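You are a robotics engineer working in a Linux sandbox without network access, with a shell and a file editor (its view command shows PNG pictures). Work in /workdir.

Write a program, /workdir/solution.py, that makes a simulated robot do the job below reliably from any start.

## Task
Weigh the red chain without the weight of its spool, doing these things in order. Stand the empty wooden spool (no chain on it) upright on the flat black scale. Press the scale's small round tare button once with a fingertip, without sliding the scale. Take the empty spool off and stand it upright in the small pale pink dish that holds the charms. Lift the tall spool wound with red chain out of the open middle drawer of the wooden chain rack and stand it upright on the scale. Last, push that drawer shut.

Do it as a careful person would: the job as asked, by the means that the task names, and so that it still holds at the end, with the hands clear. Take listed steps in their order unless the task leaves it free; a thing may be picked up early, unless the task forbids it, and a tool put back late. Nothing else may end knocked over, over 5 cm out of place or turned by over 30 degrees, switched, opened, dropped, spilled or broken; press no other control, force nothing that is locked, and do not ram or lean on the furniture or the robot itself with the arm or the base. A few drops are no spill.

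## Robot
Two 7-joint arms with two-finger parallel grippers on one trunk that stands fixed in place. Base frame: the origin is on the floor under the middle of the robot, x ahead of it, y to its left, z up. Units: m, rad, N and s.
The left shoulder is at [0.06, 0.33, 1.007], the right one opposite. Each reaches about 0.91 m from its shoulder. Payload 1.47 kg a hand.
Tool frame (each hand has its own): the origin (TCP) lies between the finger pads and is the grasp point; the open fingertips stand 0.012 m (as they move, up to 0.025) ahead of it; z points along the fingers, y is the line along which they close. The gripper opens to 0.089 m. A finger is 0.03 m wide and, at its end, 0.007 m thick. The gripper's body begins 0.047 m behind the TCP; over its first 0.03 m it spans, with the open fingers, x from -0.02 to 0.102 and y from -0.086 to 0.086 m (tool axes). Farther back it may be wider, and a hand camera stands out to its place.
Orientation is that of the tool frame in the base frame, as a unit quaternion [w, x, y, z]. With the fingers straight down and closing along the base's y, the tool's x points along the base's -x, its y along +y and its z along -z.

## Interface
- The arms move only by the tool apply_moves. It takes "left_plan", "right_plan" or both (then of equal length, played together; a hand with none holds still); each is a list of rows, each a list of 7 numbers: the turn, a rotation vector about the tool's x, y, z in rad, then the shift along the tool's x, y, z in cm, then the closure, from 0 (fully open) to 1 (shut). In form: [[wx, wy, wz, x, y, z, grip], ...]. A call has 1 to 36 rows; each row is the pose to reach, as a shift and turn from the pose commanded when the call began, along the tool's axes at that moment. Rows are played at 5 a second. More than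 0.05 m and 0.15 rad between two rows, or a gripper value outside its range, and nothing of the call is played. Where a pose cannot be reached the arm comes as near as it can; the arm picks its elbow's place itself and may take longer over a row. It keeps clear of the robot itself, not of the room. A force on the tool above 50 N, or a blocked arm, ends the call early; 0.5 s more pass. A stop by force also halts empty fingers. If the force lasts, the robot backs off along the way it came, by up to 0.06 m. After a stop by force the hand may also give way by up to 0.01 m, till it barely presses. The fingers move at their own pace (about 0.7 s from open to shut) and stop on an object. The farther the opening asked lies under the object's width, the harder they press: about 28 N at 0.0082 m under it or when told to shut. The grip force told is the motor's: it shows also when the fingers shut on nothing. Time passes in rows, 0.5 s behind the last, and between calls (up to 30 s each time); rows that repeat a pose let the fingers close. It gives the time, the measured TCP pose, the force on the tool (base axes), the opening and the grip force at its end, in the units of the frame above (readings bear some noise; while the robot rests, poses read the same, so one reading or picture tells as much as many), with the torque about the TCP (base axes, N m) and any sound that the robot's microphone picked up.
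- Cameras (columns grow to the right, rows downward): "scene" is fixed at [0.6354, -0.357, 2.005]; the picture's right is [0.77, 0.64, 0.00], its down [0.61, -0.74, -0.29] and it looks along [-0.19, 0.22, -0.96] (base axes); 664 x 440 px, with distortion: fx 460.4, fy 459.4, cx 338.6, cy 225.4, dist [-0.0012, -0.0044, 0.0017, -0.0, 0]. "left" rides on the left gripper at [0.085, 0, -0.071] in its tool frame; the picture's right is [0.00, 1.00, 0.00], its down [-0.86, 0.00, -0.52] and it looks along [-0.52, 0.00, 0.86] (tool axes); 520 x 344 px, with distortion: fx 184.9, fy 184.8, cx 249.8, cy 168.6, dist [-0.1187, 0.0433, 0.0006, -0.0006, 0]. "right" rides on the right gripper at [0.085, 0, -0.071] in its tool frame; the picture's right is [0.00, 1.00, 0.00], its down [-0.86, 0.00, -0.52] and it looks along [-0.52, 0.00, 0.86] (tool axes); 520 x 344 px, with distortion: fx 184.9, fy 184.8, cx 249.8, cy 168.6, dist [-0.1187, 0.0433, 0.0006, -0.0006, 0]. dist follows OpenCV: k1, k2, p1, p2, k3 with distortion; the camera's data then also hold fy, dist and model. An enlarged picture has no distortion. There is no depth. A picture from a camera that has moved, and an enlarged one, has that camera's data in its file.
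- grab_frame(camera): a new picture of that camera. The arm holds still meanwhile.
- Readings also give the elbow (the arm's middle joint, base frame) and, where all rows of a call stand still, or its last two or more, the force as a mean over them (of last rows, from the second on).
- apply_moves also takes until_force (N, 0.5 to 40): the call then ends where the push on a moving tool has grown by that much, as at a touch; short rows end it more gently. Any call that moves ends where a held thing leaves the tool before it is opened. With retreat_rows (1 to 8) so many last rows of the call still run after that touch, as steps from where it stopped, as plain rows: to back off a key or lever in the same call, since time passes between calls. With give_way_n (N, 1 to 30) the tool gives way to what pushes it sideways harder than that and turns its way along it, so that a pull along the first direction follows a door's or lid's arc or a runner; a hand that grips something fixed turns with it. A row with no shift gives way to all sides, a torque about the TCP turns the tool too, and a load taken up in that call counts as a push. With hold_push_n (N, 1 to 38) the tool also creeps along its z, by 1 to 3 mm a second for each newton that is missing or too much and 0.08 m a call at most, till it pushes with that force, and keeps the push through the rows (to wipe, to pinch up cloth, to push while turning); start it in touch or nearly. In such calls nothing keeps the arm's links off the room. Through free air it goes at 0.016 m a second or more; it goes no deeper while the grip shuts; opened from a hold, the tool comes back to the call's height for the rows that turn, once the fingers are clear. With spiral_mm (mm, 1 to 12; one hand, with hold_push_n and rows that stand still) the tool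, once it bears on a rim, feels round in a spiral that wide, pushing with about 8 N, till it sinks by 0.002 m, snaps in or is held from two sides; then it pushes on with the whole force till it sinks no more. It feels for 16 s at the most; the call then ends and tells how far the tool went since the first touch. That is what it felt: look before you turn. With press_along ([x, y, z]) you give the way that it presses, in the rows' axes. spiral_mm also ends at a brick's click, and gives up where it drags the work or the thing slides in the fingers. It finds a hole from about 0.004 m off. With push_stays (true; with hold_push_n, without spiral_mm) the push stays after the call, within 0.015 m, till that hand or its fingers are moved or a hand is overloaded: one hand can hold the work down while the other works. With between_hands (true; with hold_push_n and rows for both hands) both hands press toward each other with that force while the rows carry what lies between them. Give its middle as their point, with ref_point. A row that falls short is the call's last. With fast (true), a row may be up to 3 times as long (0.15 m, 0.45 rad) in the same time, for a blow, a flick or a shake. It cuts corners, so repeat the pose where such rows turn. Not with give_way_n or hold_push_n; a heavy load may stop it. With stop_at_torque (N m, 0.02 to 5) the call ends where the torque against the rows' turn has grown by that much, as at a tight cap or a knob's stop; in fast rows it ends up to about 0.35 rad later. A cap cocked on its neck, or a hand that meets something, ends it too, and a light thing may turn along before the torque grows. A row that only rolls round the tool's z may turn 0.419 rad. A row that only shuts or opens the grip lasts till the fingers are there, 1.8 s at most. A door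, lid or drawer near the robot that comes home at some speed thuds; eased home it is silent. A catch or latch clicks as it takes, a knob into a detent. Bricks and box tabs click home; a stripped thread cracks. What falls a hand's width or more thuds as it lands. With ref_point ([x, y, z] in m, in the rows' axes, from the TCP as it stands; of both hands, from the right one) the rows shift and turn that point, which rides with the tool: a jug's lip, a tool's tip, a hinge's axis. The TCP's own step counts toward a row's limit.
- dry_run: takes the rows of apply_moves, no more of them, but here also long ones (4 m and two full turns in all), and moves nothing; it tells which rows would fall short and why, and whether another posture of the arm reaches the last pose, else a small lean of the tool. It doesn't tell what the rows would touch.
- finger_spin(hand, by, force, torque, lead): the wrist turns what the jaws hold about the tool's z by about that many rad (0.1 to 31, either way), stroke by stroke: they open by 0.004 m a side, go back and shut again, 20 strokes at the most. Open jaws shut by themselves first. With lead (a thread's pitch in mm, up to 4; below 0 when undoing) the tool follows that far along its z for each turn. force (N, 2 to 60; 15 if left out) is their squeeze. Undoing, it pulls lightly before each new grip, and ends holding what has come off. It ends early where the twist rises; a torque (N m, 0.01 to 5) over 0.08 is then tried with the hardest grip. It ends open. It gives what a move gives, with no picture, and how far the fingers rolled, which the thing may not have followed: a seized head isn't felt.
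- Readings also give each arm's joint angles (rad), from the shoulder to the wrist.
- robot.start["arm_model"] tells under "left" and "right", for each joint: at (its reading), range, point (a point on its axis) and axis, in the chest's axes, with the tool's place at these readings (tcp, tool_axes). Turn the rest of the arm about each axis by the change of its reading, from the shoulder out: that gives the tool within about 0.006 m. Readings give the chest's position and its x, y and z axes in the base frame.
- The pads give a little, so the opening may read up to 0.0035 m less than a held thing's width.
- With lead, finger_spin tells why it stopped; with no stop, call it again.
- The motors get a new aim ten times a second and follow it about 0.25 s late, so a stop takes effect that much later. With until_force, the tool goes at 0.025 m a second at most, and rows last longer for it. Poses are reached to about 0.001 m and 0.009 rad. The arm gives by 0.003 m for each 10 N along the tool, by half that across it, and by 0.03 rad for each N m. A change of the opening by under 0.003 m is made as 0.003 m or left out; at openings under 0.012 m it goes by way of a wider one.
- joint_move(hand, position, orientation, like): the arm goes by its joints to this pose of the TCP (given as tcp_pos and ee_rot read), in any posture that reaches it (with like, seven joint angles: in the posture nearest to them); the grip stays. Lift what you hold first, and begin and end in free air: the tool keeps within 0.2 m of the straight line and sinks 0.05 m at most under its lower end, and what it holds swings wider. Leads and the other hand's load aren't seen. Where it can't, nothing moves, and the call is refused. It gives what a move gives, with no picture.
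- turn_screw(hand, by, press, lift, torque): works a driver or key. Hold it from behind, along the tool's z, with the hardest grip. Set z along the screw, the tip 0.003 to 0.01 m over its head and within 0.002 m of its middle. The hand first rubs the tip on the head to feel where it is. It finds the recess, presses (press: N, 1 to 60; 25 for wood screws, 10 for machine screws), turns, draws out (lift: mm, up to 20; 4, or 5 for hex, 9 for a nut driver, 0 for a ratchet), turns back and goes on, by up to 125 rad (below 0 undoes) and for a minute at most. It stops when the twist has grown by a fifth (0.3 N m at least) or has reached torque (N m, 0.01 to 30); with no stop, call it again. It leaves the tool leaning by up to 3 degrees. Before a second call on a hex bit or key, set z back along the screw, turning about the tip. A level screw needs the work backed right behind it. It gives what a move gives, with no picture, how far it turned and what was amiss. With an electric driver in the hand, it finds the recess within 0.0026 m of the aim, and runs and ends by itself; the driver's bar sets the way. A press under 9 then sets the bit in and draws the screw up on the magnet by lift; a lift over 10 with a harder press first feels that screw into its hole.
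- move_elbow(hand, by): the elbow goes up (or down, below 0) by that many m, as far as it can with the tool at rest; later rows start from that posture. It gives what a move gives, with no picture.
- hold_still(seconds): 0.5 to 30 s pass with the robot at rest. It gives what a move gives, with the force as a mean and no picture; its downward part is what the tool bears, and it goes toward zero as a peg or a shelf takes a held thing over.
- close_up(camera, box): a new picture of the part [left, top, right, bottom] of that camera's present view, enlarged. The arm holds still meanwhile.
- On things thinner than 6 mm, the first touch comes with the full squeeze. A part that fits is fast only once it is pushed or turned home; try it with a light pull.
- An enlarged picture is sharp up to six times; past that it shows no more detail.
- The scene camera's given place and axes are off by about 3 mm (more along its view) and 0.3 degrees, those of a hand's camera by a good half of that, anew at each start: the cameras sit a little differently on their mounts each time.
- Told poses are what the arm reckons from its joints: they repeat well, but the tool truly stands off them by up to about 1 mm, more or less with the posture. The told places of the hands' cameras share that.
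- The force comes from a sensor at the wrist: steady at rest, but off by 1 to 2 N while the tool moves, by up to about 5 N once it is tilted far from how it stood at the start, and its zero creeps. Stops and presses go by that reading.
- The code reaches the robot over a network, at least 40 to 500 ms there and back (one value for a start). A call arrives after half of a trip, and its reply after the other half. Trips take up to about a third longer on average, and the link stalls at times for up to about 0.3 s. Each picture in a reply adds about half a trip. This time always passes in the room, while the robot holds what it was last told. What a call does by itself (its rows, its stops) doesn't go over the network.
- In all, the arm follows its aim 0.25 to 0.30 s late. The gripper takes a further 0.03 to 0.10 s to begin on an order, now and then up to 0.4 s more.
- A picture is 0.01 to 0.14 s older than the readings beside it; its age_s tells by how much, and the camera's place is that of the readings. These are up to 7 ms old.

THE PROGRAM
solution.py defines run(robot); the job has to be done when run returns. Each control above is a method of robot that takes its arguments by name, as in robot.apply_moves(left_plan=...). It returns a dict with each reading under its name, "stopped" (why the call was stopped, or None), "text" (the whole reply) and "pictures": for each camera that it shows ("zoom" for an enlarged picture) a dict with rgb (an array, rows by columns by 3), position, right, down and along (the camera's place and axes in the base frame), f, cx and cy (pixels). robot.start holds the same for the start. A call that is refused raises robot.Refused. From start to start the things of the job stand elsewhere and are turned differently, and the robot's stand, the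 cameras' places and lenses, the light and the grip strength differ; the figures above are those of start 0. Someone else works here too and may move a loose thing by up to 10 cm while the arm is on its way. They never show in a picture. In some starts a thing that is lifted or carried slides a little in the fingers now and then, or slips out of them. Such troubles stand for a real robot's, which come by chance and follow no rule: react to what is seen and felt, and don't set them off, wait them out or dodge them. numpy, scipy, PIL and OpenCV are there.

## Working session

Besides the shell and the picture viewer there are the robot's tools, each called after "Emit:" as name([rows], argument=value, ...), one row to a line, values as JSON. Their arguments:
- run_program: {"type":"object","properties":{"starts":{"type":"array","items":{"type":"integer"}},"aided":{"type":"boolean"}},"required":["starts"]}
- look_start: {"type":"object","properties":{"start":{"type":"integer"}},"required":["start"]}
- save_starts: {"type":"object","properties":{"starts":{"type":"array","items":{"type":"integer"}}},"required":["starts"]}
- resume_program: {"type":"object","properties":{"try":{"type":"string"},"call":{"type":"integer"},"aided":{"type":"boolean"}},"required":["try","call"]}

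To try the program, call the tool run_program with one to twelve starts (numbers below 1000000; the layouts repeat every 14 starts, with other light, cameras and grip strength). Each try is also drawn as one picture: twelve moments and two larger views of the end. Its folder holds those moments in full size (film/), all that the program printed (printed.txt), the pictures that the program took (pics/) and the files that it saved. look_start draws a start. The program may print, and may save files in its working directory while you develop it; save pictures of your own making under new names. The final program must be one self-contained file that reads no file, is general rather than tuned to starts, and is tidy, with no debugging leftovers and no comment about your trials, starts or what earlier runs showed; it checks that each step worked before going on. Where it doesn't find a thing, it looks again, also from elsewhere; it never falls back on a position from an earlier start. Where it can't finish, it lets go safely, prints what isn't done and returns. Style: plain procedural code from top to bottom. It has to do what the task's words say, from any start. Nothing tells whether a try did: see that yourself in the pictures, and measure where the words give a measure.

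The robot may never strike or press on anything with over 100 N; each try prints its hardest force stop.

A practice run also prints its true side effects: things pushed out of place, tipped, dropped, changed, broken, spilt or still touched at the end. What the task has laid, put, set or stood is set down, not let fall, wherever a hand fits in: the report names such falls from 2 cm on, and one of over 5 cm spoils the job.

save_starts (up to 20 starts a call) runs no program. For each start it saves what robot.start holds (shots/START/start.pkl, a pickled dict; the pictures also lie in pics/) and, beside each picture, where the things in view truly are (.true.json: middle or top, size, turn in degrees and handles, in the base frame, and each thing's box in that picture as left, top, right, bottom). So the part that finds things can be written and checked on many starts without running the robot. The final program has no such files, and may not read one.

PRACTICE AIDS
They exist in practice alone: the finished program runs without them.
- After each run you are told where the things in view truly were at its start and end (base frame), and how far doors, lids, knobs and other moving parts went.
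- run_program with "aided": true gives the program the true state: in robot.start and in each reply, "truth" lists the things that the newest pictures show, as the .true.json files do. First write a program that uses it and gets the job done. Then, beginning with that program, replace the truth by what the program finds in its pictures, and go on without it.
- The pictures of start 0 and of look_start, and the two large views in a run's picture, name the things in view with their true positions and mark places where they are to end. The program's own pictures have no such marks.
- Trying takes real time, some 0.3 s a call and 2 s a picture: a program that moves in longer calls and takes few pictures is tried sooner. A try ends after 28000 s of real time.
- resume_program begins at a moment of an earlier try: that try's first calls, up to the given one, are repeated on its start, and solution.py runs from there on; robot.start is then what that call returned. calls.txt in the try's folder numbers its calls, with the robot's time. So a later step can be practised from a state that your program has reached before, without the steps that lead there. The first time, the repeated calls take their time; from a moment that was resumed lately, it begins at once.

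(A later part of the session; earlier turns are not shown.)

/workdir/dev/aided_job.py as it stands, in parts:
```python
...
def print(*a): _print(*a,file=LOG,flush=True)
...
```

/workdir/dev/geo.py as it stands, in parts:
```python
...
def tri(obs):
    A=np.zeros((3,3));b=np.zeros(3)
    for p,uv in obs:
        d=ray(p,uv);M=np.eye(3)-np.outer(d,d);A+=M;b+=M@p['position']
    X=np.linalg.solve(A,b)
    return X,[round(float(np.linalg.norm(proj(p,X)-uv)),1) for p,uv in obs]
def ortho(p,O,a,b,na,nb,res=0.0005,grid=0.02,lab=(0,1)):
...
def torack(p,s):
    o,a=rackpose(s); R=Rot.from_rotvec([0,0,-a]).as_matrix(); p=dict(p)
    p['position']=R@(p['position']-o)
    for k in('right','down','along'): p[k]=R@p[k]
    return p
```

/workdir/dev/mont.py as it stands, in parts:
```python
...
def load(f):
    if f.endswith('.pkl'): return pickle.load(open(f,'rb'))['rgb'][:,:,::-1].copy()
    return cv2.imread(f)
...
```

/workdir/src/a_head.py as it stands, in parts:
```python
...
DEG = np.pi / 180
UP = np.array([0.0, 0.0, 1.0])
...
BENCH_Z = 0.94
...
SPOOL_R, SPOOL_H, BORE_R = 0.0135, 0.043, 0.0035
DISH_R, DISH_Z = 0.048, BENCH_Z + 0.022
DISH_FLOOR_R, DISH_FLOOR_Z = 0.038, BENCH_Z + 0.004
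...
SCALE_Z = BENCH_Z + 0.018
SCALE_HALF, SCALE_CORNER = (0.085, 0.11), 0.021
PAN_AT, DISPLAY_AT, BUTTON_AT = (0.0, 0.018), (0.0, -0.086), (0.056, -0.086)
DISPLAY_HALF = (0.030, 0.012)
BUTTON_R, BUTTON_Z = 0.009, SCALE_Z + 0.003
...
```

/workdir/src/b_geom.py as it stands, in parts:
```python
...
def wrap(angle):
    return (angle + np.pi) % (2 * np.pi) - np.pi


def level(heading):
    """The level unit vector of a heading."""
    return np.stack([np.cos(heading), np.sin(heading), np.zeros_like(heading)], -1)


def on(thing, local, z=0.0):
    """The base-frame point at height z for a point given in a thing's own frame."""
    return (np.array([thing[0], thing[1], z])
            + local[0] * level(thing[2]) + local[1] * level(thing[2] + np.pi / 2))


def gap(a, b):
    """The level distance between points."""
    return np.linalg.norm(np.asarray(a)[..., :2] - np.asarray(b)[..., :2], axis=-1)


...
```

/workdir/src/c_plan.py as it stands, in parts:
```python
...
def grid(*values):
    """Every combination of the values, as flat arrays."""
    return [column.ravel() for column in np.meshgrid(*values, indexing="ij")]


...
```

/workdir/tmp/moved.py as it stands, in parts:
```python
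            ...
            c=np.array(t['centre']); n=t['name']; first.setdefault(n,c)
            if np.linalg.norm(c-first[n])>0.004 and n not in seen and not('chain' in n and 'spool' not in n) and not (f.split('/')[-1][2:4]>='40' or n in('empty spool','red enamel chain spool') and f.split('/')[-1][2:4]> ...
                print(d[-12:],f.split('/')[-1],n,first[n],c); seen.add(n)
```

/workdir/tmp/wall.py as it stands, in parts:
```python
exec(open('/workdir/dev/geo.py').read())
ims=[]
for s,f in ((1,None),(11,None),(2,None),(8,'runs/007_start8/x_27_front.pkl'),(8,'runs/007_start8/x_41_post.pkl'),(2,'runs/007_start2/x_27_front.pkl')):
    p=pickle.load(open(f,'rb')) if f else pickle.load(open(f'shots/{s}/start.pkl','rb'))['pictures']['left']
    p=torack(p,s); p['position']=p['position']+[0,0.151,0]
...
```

View /workdir/tmp/a.png

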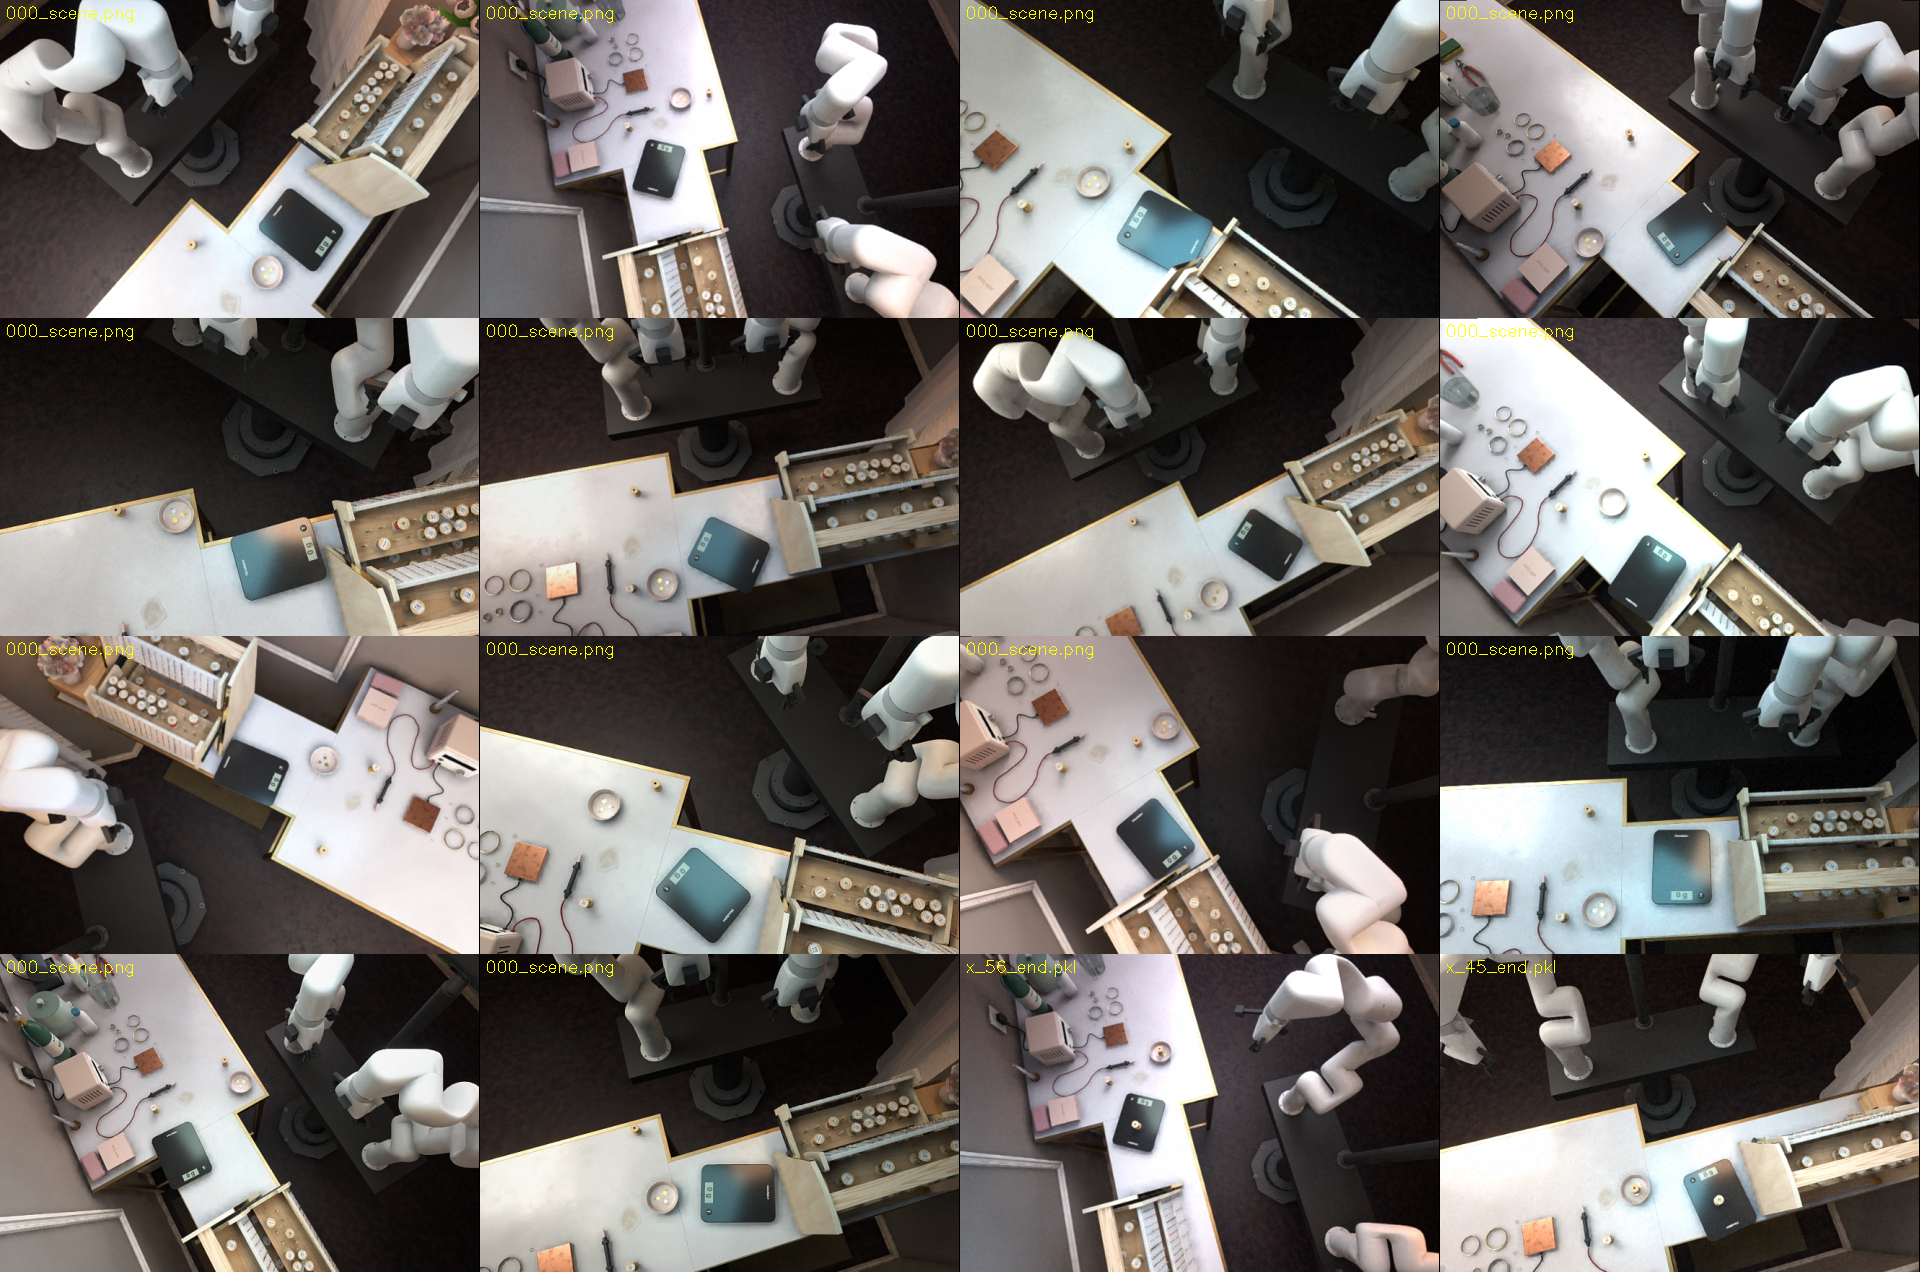

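Emit:
save_starts(starts=[14,15,16,17,18,19,20,21,22,23,24,25,26,27,28,29,30,31,32,33])

```text
shots/14: start.pkl, pics/000_scene.true.json, pics/000_right.true.json, pics/000_left.true.json
shots/15: start.pkl, pics/000_scene.true.json, pics/000_right.true.json, pics/000_left.true.json
shots/16: start.pkl, pics/000_scene.true.json, pics/000_right.true.json, pics/000_left.true.json
shots/17: start.pkl, pics/000_scene.true.json, pics/000_right.true.json, pics/000_left.true.json
shots/18: start.pkl, pics/000_scene.true.json, pics/000_right.true.json, pics/000_left.true.json
shots/19: start.pkl, pics/000_scene.true.json, pics/000_right.true.json, pics/000_left.true.json
shots/20: start.pkl, pics/000_scene.true.json, pics/000_right.true.json, pics/000_left.true.json
shots/21: start.pkl, pics/000_scene.true.json, pics/000_right.true.json, pics/000_left.true.json
shots/22: start.pkl, pics/000_scene.true.json, pics/000_right.true.json, pics/000_left.true.json
shots/23: start.pkl, pics/000_scene.true.json, pics/000_right.true.json, pics/000_left.true.json
shots/24: start.pkl, pics/000_scene.true.json, pics/000_right.true.json, pics/000_left.true.json
shots/25: start.pkl, pics/000_scene.true.json, pics/000_right.true.json, pics/000_left.true.json
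shots/26: start.pkl, pics/000_scene.true.json, pics/000_right.true.json, pics/000_left.true.json
shots/27: start.pkl, pics/000_scene.true.json, pics/000_right.true.json, pics/000_left.true.json
shots/28: start.pkl, pics/000_scene.true.json, pics/000_right.true.json, pics/000_left.true.json
shots/29: start.pkl, pics/000_scene.true.json, pics/000_right.true.json, pics/000_left.true.json
shots/30: start.pkl, pics/000_scene.true.json, pics/000_right.true.json, pics/000_left.true.json
shots/31: start.pkl, pics/000_scene.true.json, pics/000_right.true.json, pics/000_left.true.json
shots/32: start.pkl, pics/000_scene.true.json, pics/000_right.true.json, pics/000_left.true.json
shots/33: start.pkl, pics/000_scene.true.json, pics/000_right.true.json, pics/000_left.true.json
```

Emit:
save_starts(starts=[34,35,36,37,38,39,40,41,42,43,44,45,46,47,48,49,50,51,52,53])

```text
shots/34: start.pkl, pics/000_scene.true.json, pics/000_right.true.json, pics/000_left.true.json
shots/35: start.pkl, pics/000_scene.true.json, pics/000_right.true.json, pics/000_left.true.json
shots/36: start.pkl, pics/000_scene.true.json, pics/000_right.true.json, pics/000_left.true.json
shots/37: start.pkl, pics/000_scene.true.json, pics/000_right.true.json, pics/000_left.true.json
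shots/38: start.pkl, pics/000_scene.true.json, pics/000_right.true.json, pics/000_left.true.json
shots/39: start.pkl, pics/000_scene.true.json, pics/000_right.true.json, pics/000_left.true.json
shots/40: start.pkl, pics/000_scene.true.json, pics/000_right.true.json, pics/000_left.true.json
shots/41: start.pkl, pics/000_scene.true.json, pics/000_right.true.json, pics/000_left.true.json
shots/42: start.pkl, pics/000_scene.true.json, pics/000_right.true.json, pics/000_left.true.json
shots/43: start.pkl, pics/000_scene.true.json, pics/000_right.true.json, pics/000_left.true.json
shots/44: start.pkl, pics/000_scene.true.json, pics/000_right.true.json, pics/000_left.true.json
shots/45: start.pkl, pics/000_scene.true.json, pics/000_right.true.json, pics/000_left.true.json
shots/46: start.pkl, pics/000_scene.true.json, pics/000_right.true.json, pics/000_left.true.json
shots/47: start.pkl, pics/000_scene.true.json, pics/000_right.true.json, pics/000_left.true.json
shots/48: start.pkl, pics/000_scene.true.json, pics/000_right.true.json, pics/000_left.true.json
shots/49: start.pkl, pics/000_scene.true.json, pics/000_right.true.json, pics/000_left.true.json
shots/50: start.pkl, pics/000_scene.true.json, pics/000_right.true.json, pics/000_left.true.json
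shots/51: start.pkl, pics/000_scene.true.json, pics/000_right.true.json, pics/000_left.true.json
shots/52: start.pkl, pics/000_scene.true.json, pics/000_right.true.json, pics/000_left.true.json
shots/53: start.pkl, pics/000_scene.true.json, pics/000_right.true.json, pics/000_left.true.json
```

Emit:
save_starts(starts=[54,55,56,57,58,59,60,61,62,63,64,65,66,67,68,69,70,71,72,73])

```text
shots/54: start.pkl, pics/000_scene.true.json, pics/000_right.true.json, pics/000_left.true.json
shots/55: start.pkl, pics/000_scene.true.json, pics/000_right.true.json, pics/000_left.true.json
shots/56: start.pkl, pics/000_scene.true.json, pics/000_right.true.json, pics/000_left.true.json
shots/57: start.pkl, pics/000_scene.true.json, pics/000_right.true.json, pics/000_left.true.json
shots/58: start.pkl, pics/000_scene.true.json, pics/000_right.true.json, pics/000_left.true.json
shots/59: start.pkl, pics/000_scene.true.json, pics/000_right.true.json, pics/000_left.true.json
shots/60: start.pkl, pics/000_scene.true.json, pics/000_right.true.json, pics/000_left.true.json
shots/61: start.pkl, pics/000_scene.true.json, pics/000_right.true.json, pics/000_left.true.json
shots/62: start.pkl, pics/000_scene.true.json, pics/000_right.true.json, pics/000_left.true.json
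shots/63: start.pkl, pics/000_scene.true.json, pics/000_right.true.json, pics/000_left.true.json
shots/64: start.pkl, pics/000_scene.true.json, pics/000_right.true.json, pics/000_left.true.json
shots/65: start.pkl, pics/000_scene.true.json, pics/000_right.true.json, pics/000_left.true.json
shots/66: start.pkl, pics/000_scene.true.json, pics/000_right.true.json, pics/000_left.true.json
shots/67: start.pkl, pics/000_scene.true.json, pics/000_right.true.json, pics/000_left.true.json
shots/68: start.pkl, pics/000_scene.true.json, pics/000_right.true.json, pics/000_left.true.json
shots/69: start.pkl, pics/000_scene.true.json, pics/000_right.true.json, pics/000_left.true.json
shots/70: start.pkl, pics/000_scene.true.json, pics/000_right.true.json, pics/000_left.true.json
shots/71: start.pkl, pics/000_scene.true.json, pics/000_right.true.json, pics/000_left.true.json
shots/72: start.pkl, pics/000_scene.true.json, pics/000_right.true.json, pics/000_left.true.json
shots/73: start.pkl, pics/000_scene.true.json, pics/000_right.true.json, pics/000_left.true.json
```

```bash
cd /workdir && cat > tmp/avg.py <<'E'
exec(open('/workdir/dev/geo.py').read())
def med(z,O,na,nb,res,grid):
    ims=[]
    for s in range(74):
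        p=torack(pickle.load(open(f'shots/{s}/start.pkl','rb'))['pictures']['scene'],s); p['position']=p['position']+[0,0.151,0]
        im=ortho(p,(*O,z),(1,0,0),(0,1,0),na,nb,res,0).astype(np.float32); im[im.sum(2)==0]=np.nan; ims.append(im)
    m=np.nan_to_num(np.nanmedian(ims,0)).astype(np.uint8); ov=m.copy()
    for k in np.arange(0,na,grid): cv2.line(ov,(int(round(k/res)),0),(int(round(k/res)),2000),(0,255,0),1); cv2.putText(m,'%d'%round(100*(O[0]+k)),(int(k/res)+1,12),0,0.38,(0,255,255),1)
    for k in np.arange(0,nb,grid): cv2.line(ov,(0,int(round(k/res))),(2000,int(round(k/res))),(0,255,0),1); cv2.putText(m,'%d'%round(100*(O[1]+k)),(1,int(k/res)-2),0,0.38,(0,0,255),1)
    return cv2.addWeighted(m,0.8,ov,0.2,0)
a=med(0.94,(-0.3,-0.8),0.9,0.9,0.00125,0.05)
b=med(1.13,(-0.12,-0.04),0.24,0.45,0.000625,0.02)
c=med(1.175,(-0.12,-0.04),0.24,0.45,0.000625,0.02)
H=min(a.shape[0],b.shape[0])
cv2.imwrite('tmp/a.png',np.hstack([a[:H],b[:H],c[:H]]))
p=pickle.load(open('runs/010_start25/x_03_fallen_z.pkl','rb')); print([t for t in p['state']['truth'] if t['name']=='empty spool'])
ax=np.array([np.cos(np.radians(159)),np.sin(np.radians(159)),0])
c=np.array([0.435,-0.372,0.954])
cv2.imwrite('tmp/b.png',ortho(p,c-0.03*ax-0.02*np.cross([0,0,1],ax),ax,np.cross([0,0,1],ax),0.06,0.04,0.0001,0.005))
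E
python tmp/avg.py 2>&1 | grep -v Warn
```

```text
[{'name': 'empty spool', 'centre': [0.435, -0.372, 0.954], 'size': [0.027, 0.027, 0.043], 'yaw': 69.0, 'tilt': 90, 'foot_top_z': [0.939, 0.968]}]
```

View /workdir/tmp/a.png

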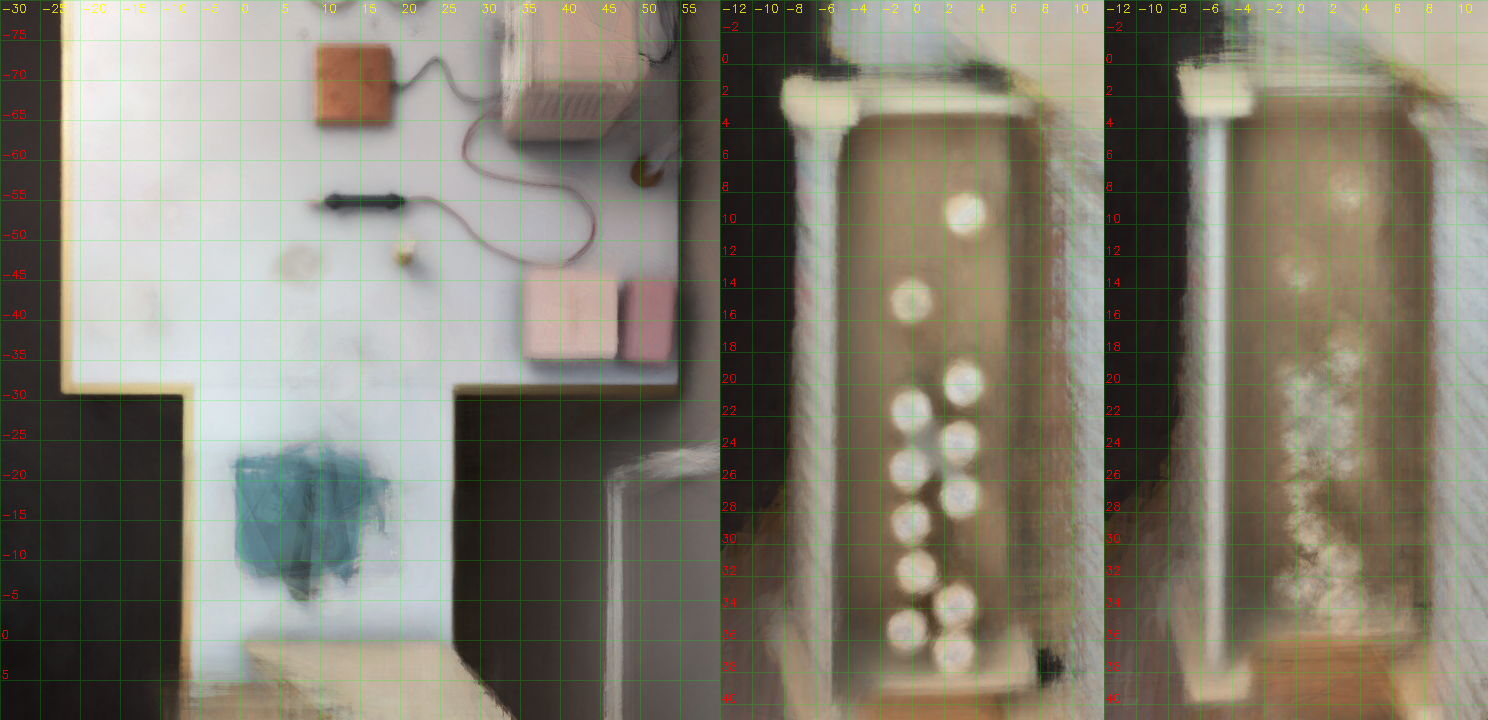

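View /workdir/tmp/b.png

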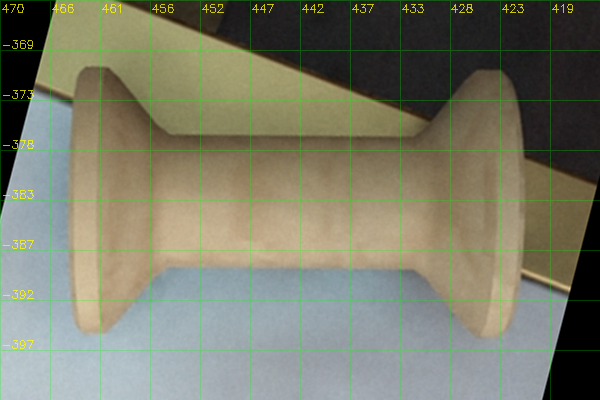

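```bash
cd /workdir && cat > src/e_see.py <<'E'

# ---------------------------------------------------------------- matching outlines

def line(*corners, z=None, step=0.03):
    """Short segments along a line through corners, which lie at height z if it is given."""
    corners = np.array([corner if z is None else (*corner, z) for corner in corners])
    legs = [np.linspace(a, b, int(np.linalg.norm(b - a) / step) + 2) for a, b in zip(corners, corners[1:])]
    return np.concatenate([np.stack([leg[:-1], leg[1:]], 1) for leg in legs])


def arc(radius, z, count, centre=(0.0, 0.0), span=(0, 360)):
    """Short segments that touch a circle."""
    angles = np.linspace(*span, 2 * count + 1)[1::2] * DEG
    middles = np.array([*centre, z]) + radius * level(angles)
    return middles[:, None] + 0.1 * radius * np.stack([-level(angles + np.pi / 2), level(angles + np.pi / 2)], 1)


def oblong(centre, half, z, step):
    signs = np.array([(-1, -1), (1, -1), (1, 1), (-1, 1), (-1, -1)])
    return line(*(centre + signs * half), z=z, step=step)


def outlines():
    """The edges that each thing shows, in its own frame."""
    drawer = np.concatenate(
        [line((x, 0.035), (x, 0.385), z=0.232, step=0.035) for x in (-0.056, -0.046)]
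        + [line((-0.067, y, 0.241), (-0.028, y, 0.241), step=0.012) for y in (0.02, 0.031)]
        + [line((-0.03, y), (0.06, y), z=0.19, step=0.015) for y in (0.02, 0.031)]
        + [line((-0.088, y, 0.14), (-0.067, y, 0.241), step=0.03) for y in (0.02, 0.031)])
    side = line((0.002, 0.0, 0.0), (0.254, 0.0, 0.0), step=0.04)
    bench = np.concatenate([line((-0.227, -0.6), (-0.227, -0.308), (-0.075, -0.308), (-0.075, -0.02), z=0.0),
                            line((0.262, -0.02), (0.262, -0.308), z=0.0, step=0.05)])
    inner = np.array(SCALE_HALF) - SCALE_CORNER
    case = [line(sign * np.array(a), sign * np.array(b), z=-0.001, step=0.02) for sign in (1, -1)
            for a, b in (((SCALE_HALF[0], -inner[1]), (SCALE_HALF[0], inner[1])),
                         ((-inner[0], SCALE_HALF[1]), (inner[0], SCALE_HALF[1])))]
    case += [arc(SCALE_CORNER, -0.001, 2, inner * signs, (90 * k, 90 * k + 90))
             for k, signs in enumerate([(1, 1), (-1, 1), (-1, -1), (1, -1)])]
    panel = np.concatenate([oblong(DISPLAY_AT, DISPLAY_HALF, 0.0, 0.01), arc(BUTTON_R, 0.003, 6, BUTTON_AT)])
    end = SPOOL_H / 2
    profile = [line((0, r * BARREL_R, -0.011), (0, r * BARREL_R, 0.011), step=0.005) for r in (1, -1)]
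    profile += [line((0, r * 0.008, z * 0.0138), (0, r * 0.013, z * 0.0183), step=0.004)
                for r in (1, -1) for z in (1, -1)]
    profile += [arc(SPOOL_R - 0.0004, z * (end - 0.0004), 8, span=(-85, 85)) for z in (1, -1)]
    return dict(
        rack=np.concatenate([drawer, side, bench]), drawer=drawer,
        scale=np.concatenate(case + [panel]), panel=panel,
        dish=np.concatenate([arc(DISH_R, DISH_Z - BENCH_Z, 30), arc(DISH_FLOOR_R, DISH_FLOOR_Z - BENCH_Z, 15)]),
        face=np.concatenate([arc(SPOOL_R - 0.0002, end - 0.0005, 20), arc(BORE_R, end, 8)]),
        profile=np.concatenate(profile))


OUTLINES = outlines()


def axis_of(place):
    """The upward axis of things whose places are [x, y, z, heading, lean]."""
    return UP * np.cos(place[..., 4:5]) + level(place[..., 3]) * np.sin(place[..., 4:5])


def spread_out(picture, shape, places, local):
    """The base-frame points for a shape's own points; a spool turns its x to the camera."""
    axis, front = axis_of(places), level(places[..., 3])
    if shape in ("face", "profile"):
        front = picture["position"] - places[..., :3]
        front = front - axis * np.sum(front * axis, -1, keepdims=True)
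        front = front / np.linalg.norm(front, axis=-1, keepdims=True)
    frames = np.stack([front, np.cross(axis, front), axis], -2)
    return places[..., None, :3].astype(np.float32) + local.astype(np.float32) @ frames.astype(np.float32)


def project(picture, points):
    """The pixels where points show."""
    axes = np.float32([picture["right"], picture["down"], picture["along"]])
    seen = (np.float32(points) - np.float32(picture["position"])).reshape(-1, 3) @ axes.T
    depth = np.maximum(seen[:, 2], 0.01)
    x, y = seen[:, 0] / depth, seen[:, 1] / depth
    if "dist" in picture:
        k1, k2, p1, p2, k3 = np.float32(picture["dist"])
        r = np.minimum(x * x + y * y, 4)
        swell = 1 + r * (k1 + r * (k2 + r * k3)) + 2 * (p1 * y + p2 * x)
        x, y = x * swell + p2 * r, y * swell + p1 * r
    pixels = np.stack([picture["f"] * x + picture["cx"], picture.get("fy", picture["f"]) * y + picture["cy"]], -1)
    return np.float32(pixels).reshape(*np.shape(points)[:-1], 2)


def colours(picture, points):
    """The colours at rows of points; black outside the picture."""
    return cv2.remap(np.float32(picture["rgb"]), project(picture, points), None, cv2.INTER_LINEAR)


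def pixel_size(picture, point):
    return np.linalg.norm(point[:3] - picture["position"]) / picture["f"]


def edge_field(picture, blur):
    """The way that edges run at each pixel, as a doubled angle; a clear edge has a length near 1."""
    fields = picture.setdefault("fields", {})
    if not fields:
        image = cv2.GaussianBlur(np.log(np.float32(picture["rgb"]) + 20), (0, 0), picture["softness"])
        dx, dy = (cv2.Sobel(image, -1, *order, scale=picture["softness"] / 8) for order in ((1, 0), (0, 1)))
        xx, yy, xy = np.sum(dx * dx, 2), np.sum(dy * dy, 2), np.sum(dx * dy, 2)
        clutter = cv2.GaussianBlur(xx + yy, (0, 0), 2.5 * picture["softness"])
        fields[0] = 1.5 * np.dstack([xx - yy, 2 * xy]) / (xx + yy + clutter + 0.0004)[..., None]
    blur = round(blur)
    if blur not in fields:
        fields[blur] = cv2.GaussianBlur(fields[0], (0, 0), blur) * np.hypot(1, blur / picture["softness"] / 1.5)
    return fields[blur]


def match(picture, shape, places, blur=0):
    """How well the picture's edges follow a shape at each of the places: about 1 at best."""
    field, scores = edge_field(picture, blur), []
    local = OUTLINES[shape].transpose(1, 0, 2).reshape(-1, 3)
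    for part in np.array_split(places, len(places) // 500 + 1):
        first, second = np.split(project(picture, spread_out(picture, shape, part, local)), 2, axis=1)
        edges = cv2.remap(field, (first + second) / 2, None, cv2.INTER_LINEAR)
        dx, dy = np.moveaxis(second - first, -1, 0)
        along = (edges[..., 0] * (dy * dy - dx * dx) - edges[..., 1] * 2 * dx * dy) / (dx * dx + dy * dy + 1e-9)
        scores.append(np.minimum(along, 1).mean(1))
    return np.concatenate(scores)


def refine(picture, shape, place, spread):
    """The best place for a shape within about the spread of the given one, and its score."""
    random, spread = np.random.default_rng(0), np.array(spread)
    pixels = spread[0] / pixel_size(picture, place)
    while True:
        places = place + spread * np.vstack([np.zeros(5), random.uniform(-1, 1, (300, 5))])
        scores = match(picture, shape, places, pixels / 5)
        place, spread, pixels = places[np.argmax(scores)], 0.7 * spread, 0.7 * pixels
        if pixels < 0.4:
            return place, scores.max()


def search(picture, shape, spots, turns, step, count, free=(1, 1, 0, 1, 0)):
    """The best few places for a shape, given its possible spots and [heading, lean] pairs."""
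    spot, turn = grid(np.arange(len(spots)), np.arange(len(turns)))
    places = np.hstack([spots[spot], np.array(turns)[turn]])
    if not len(places):
        return []
    scores = match(picture, shape, places, 0.5 * step / pixel_size(picture, spots.mean(0)))
    size, best = np.abs(OUTLINES[shape]).max(), []
    for _ in range(count):
        place = places[np.argmax(scores)]
        spread = np.multiply(free, [step, step, step, step / size, step / size]) * 1.5
        best.append(refine(picture, shape, place, spread))
        scores[(gap(places, place) < 3 * step) & (np.abs(wrap(places[:, 3] - place[3])) < 1)] = -1
    return sorted(best, key=lambda pair: -pair[1])


def spots_around(centre, reach, step, z):
    x, y = grid(*[np.arange(-reach, reach + step / 2, step)] * 2)
    return np.column_stack([centre[0] + x, centre[1] + y, np.full(len(x), z)])[np.hypot(x, y) <= reach]


def headings(step, start=0, stop=360, lean=0):
    return [(heading * DEG, lean * DEG) for heading in np.arange(start, stop, step)]
E
sed -i 's/^SPOOL_R, SPOOL_H, BORE_R = .*/SPOOL_R, SPOOL_H, BARREL_R, BORE_R = 0.0135, 0.043, 0.0067, 0.0035/' src/a_head.py
cat > dev/vt.py <<'E'
import pickle,json,time,glob,sys,os
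for f in('a_head','b_geom','c_plan','e_see'): exec(open(f'/workdir/src/{f}.py').read())
np.set_printoptions(precision=3,suppress=True,linewidth=200)
def things(s):
    T={}
    for c in ['scene','left','right']:
        for t in json.load(open(f'/workdir/shots/{s%14}/pics/000_{c}.true.json'))['things']: T.setdefault(t['name'],t)
    return T
def true_places(s,T=None):
    T0=things(s); T={**T0,**(T or {})}; t=T0['red enamel chain spool']; a=(t['yaw']+90)*DEG
    P=dict(rack=np.array([*(np.array(t['centre'])-0.151*level(a+np.pi/2))[:2],0.94,a,0]))
    t=T['bench scale']; P['scale']=np.array([*t['centre'][:2],SCALE_Z,t['yaw']*DEG,0])
    t=T['charm dish']; P['dish']=np.array([*(t.get('top') or t['centre'])[:2],0.94,0,0])
    for k,n in(('empty','empty spool'),('red','red enamel chain spool')):
        t=T[n]; P[k]=np.array([*t['centre'][:2],t['foot_top_z'][0]+SPOOL_H/2,0,0])
    return P
def start_pic(s,cam='scene'):
    return dict(pickle.load(open(f'/workdir/shots/{s}/start.pkl','rb'))['pictures'][cam],softness=0.8)
def run_pic(f):
    p=pickle.load(open(f,'rb')); p['softness']=0.8 if 'dist' in p else 1.5
    s=int(f.split('start')[1].split('/')[0])
    return p,true_places(s,{t['name']:t for t in p['state'].get('truth',[])})
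def draw(p,items,k=1):
    im=cv2.resize(p['rgb'][:,:,::-1].copy(),None,fx=k,fy=k,interpolation=cv2.INTER_CUBIC)
    for shape,place in items:
        uv=project(p,spread_out(p,shape,np.array(place),OUTLINES[shape].reshape(-1,3))).reshape(-1,2,2)
        for a,b in uv:
            if np.abs([a,b]).max()<3000: cv2.line(im,tuple(((a+.5)*k*16-8).astype(int).tolist()),tuple(((b+.5)*k*16-8).astype(int).tolist()),(0,255,0),1,cv2.LINE_AA,4)
    return im
def err(a,b): d=a-b; return np.round([d[0]*1000,d[1]*1000,d[2]*1000,wrap(d[3])/DEG],1)
sys.path.insert(0,'/workdir/dev'); from mont import mont
E
cat > tmp/t1.py <<'E'
exec(open('/workdir/dev/vt.py').read())
out=[]
for s in range(int(sys.argv[1]),74,int(sys.argv[2])):
    p=start_pic(s); P=true_places(s); t=time.time()
    r=search(p,'rack',spots_around((0.5,0.15),0.5,0.016,BENCH_Z),headings(3,-60,91),0.016,4); t1=time.time()
    rack=r[0][0]; mid=on((rack[0],rack[1],rack[3]),(0.05,-0.35))
    sc=search(p,'scale',spots_around(mid,0.42,0.012,SCALE_Z),headings(7.5),0.012,4); t2=time.time()
    d=search(p,'dish',spots_around(mid,0.42,0.005,BENCH_Z),[(0,0)],0.005,3,(1,1,0,0,0)); t3=time.time()
    e=search(p,'face',spots_around(mid,0.42,0.0025,BENCH_Z+SPOOL_H/2),[(0,0)],0.0025,6,(1,1,0,0,0)); t4=time.time()
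    def rep(r,T,tol=0.02):
        ok=[k for k,(pl,v) in enumerate(r) if gap(pl,T)<tol and abs(wrap(pl[3]-T[3]))<0.2]
        o=[v for k,(pl,v) in enumerate(r) if k not in ok]
        return ('#%d %.2f/%.2f %s'%(ok[0],r[ok[0]][1],max(o+[0]),err(r[ok[0]][0],T)[[0,1,3]].round().astype(int)) if ok else 'MISS %.2f'%r[0][1]).ljust(28)
    print(s,rep(r,P['rack']),rep(sc,P['scale']),rep(d,P['dish']),rep(e,P['empty']),np.round(np.diff([t,t1,t2,t3,t4]),1),flush=True)
E
export OMP_NUM_THREADS=1; python tmp/t1.py 0 4
```

```text
0 #0 0.80/0.38 [ 0 -2  0]      #0 0.94/0.62 [-1 -1  0]      #0 0.70/0.00 [0 0 0]         #0 0.66/0.47 [-1 -2  0]      [1.4 1.1 0.1 0.2]
4 #0 0.67/0.30 [-6 -3  0]      #0 0.93/0.56 [-8 -5  0]      #0 0.66/0.00 [-9 -4  0]      #0 0.55/0.43 [-8 -5  0]      [1.5 1.2 0.1 0.3]
8 #0 0.72/0.48 [-3  2  0]      #0 0.89/0.58 [-5  2  0]      #0 0.54/0.00 [-6  4  0]      #0 0.60/0.50 [-3  3  0]      [1.6 1.1 0.1 0.2]
12 #0 0.76/0.42 [4 2 0]         #0 0.91/0.59 [-1  3  0]      #0 0.79/0.56 [0 5 0]         #5 0.43/0.60 [-1  4  0]      [1.5 1.2 0.1 0.3]
16 #0 0.75/0.46 [  4 -12   0]   #0 0.90/0.59 [  3 -13   0]   #0 0.74/0.00 [  4 -13   0]   #0 0.60/0.54 [  3 -14   0]   [1.5 1.2 0.1 0.3]
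20 #0 0.77/0.46 [0 2 0]         #0 0.93/0.64 [-3  2  0]      #0 0.59/0.46 [-2  3  0]      #1 0.57/0.57 [-3  2  0]      [1.6 1.2 0.1 0.3]
24 #0 0.74/0.40 [ 4 -4  0]      #0 0.94/0.60 [ 2 -5  0]      #0 0.70/0.00 [ 4 -2  0]      #0 0.57/0.46 [ 2 -3  0]      [1.6 1.2 0.1 0.3]
28 #0 0.77/0.33 [ 1 -4  0]      #0 0.92/0.61 [ 0 -2  0]      #0 0.73/0.00 [ 0 -2  0]      #0 0.64/0.52 [-2 -4  0]      [1.5 1.2 0.1 0.3]
32 #0 0.69/0.42 [3 3 0]         #0 0.91/0.60 [2 3 1]         #0 0.56/0.00 [4 4 0]         #0 0.62/0.43 [5 2 0]         [1.6 1.1 0.1 0.3]
36 #0 0.74/0.43 [ 8  6 -1]      #0 0.87/0.57 [0 0 0]         #0 0.69/0.00 [-1  0  0]      #0 0.56/0.49 [0 0 0]         [1.5 1.1 0.1 0.3]
40 #0 0.79/0.40 [-2 -8  0]      #0 0.94/0.58 [-6 -7 -1]      #0 0.78/0.00 [-4 -5  0]      #0 0.58/0.47 [7 8 0]         [1.6 1.2 0.1 0.3]
44 #0 0.72/0.28 [1 2 0]         #0 0.85/0.52 [1 2 0]         #0 0.77/0.00 [1 1 0]         #0 0.70/0.45 [-1  0  0]      [1.6 1.3 0.1 0.3]
48 #0 0.80/0.52 [ 0 -4  0]      #0 0.95/0.62 [-3 -3  0]      #0 0.60/0.00 [-2 -2  0]      #2 0.55/0.63 [-3 -2  0]      [1.6 1.2 0.1 0.3]
52 #0 0.66/0.39 [2 6 0]         #0 0.94/0.62 [1 7 0]         #0 0.63/0.54 [2 7 0]         #0 0.63/0.62 [2 6 0]         [1.6 1.3 0.1 0.3]
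56 #0 0.78/0.44 [ 1 -3  0]      #0 0.94/0.61 [-3 -2  0]      #0 0.65/0.00 [-2 -2  0]      #0 0.61/0.50 [-3 -2  0]      [1.6 1.2 0.1 0.3]
60 #0 0.70/0.40 [-1 -1  0]      #0 0.88/0.58 [-4 -2  0]      #0 0.57/0.00 [-6  3  0]      #0 0.66/0.46 [-5  0  0]      [1.5 1.2 0.1 0.3]
64 #0 0.70/0.29 [ 2 -3  0]      #0 0.90/0.59 [ 0 -3  0]      #0 0.60/0.00 [ 1 -1  0]      #1 0.53/0.57 [ 2 -4  0]      [1.6 1.2 0.1 0.3]
68 #0 0.75/0.54 [-1 14  0]      #0 0.93/0.62 [-2 15  0]      #0 0.71/0.54 [-2 15  0]      #0 0.61/0.57 [-3 14  0]      [1.6 1.3 0.1 0.3]
72 #0 0.76/0.37 [ 1 -3  0]      #0 0.85/0.50 [-1 -2  0]      #0 0.74/0.00 [ 0 -2  0]      #0 0.57/0.52 [ 6 14  0]      [1.5 1.2 0.1 0.3]
```

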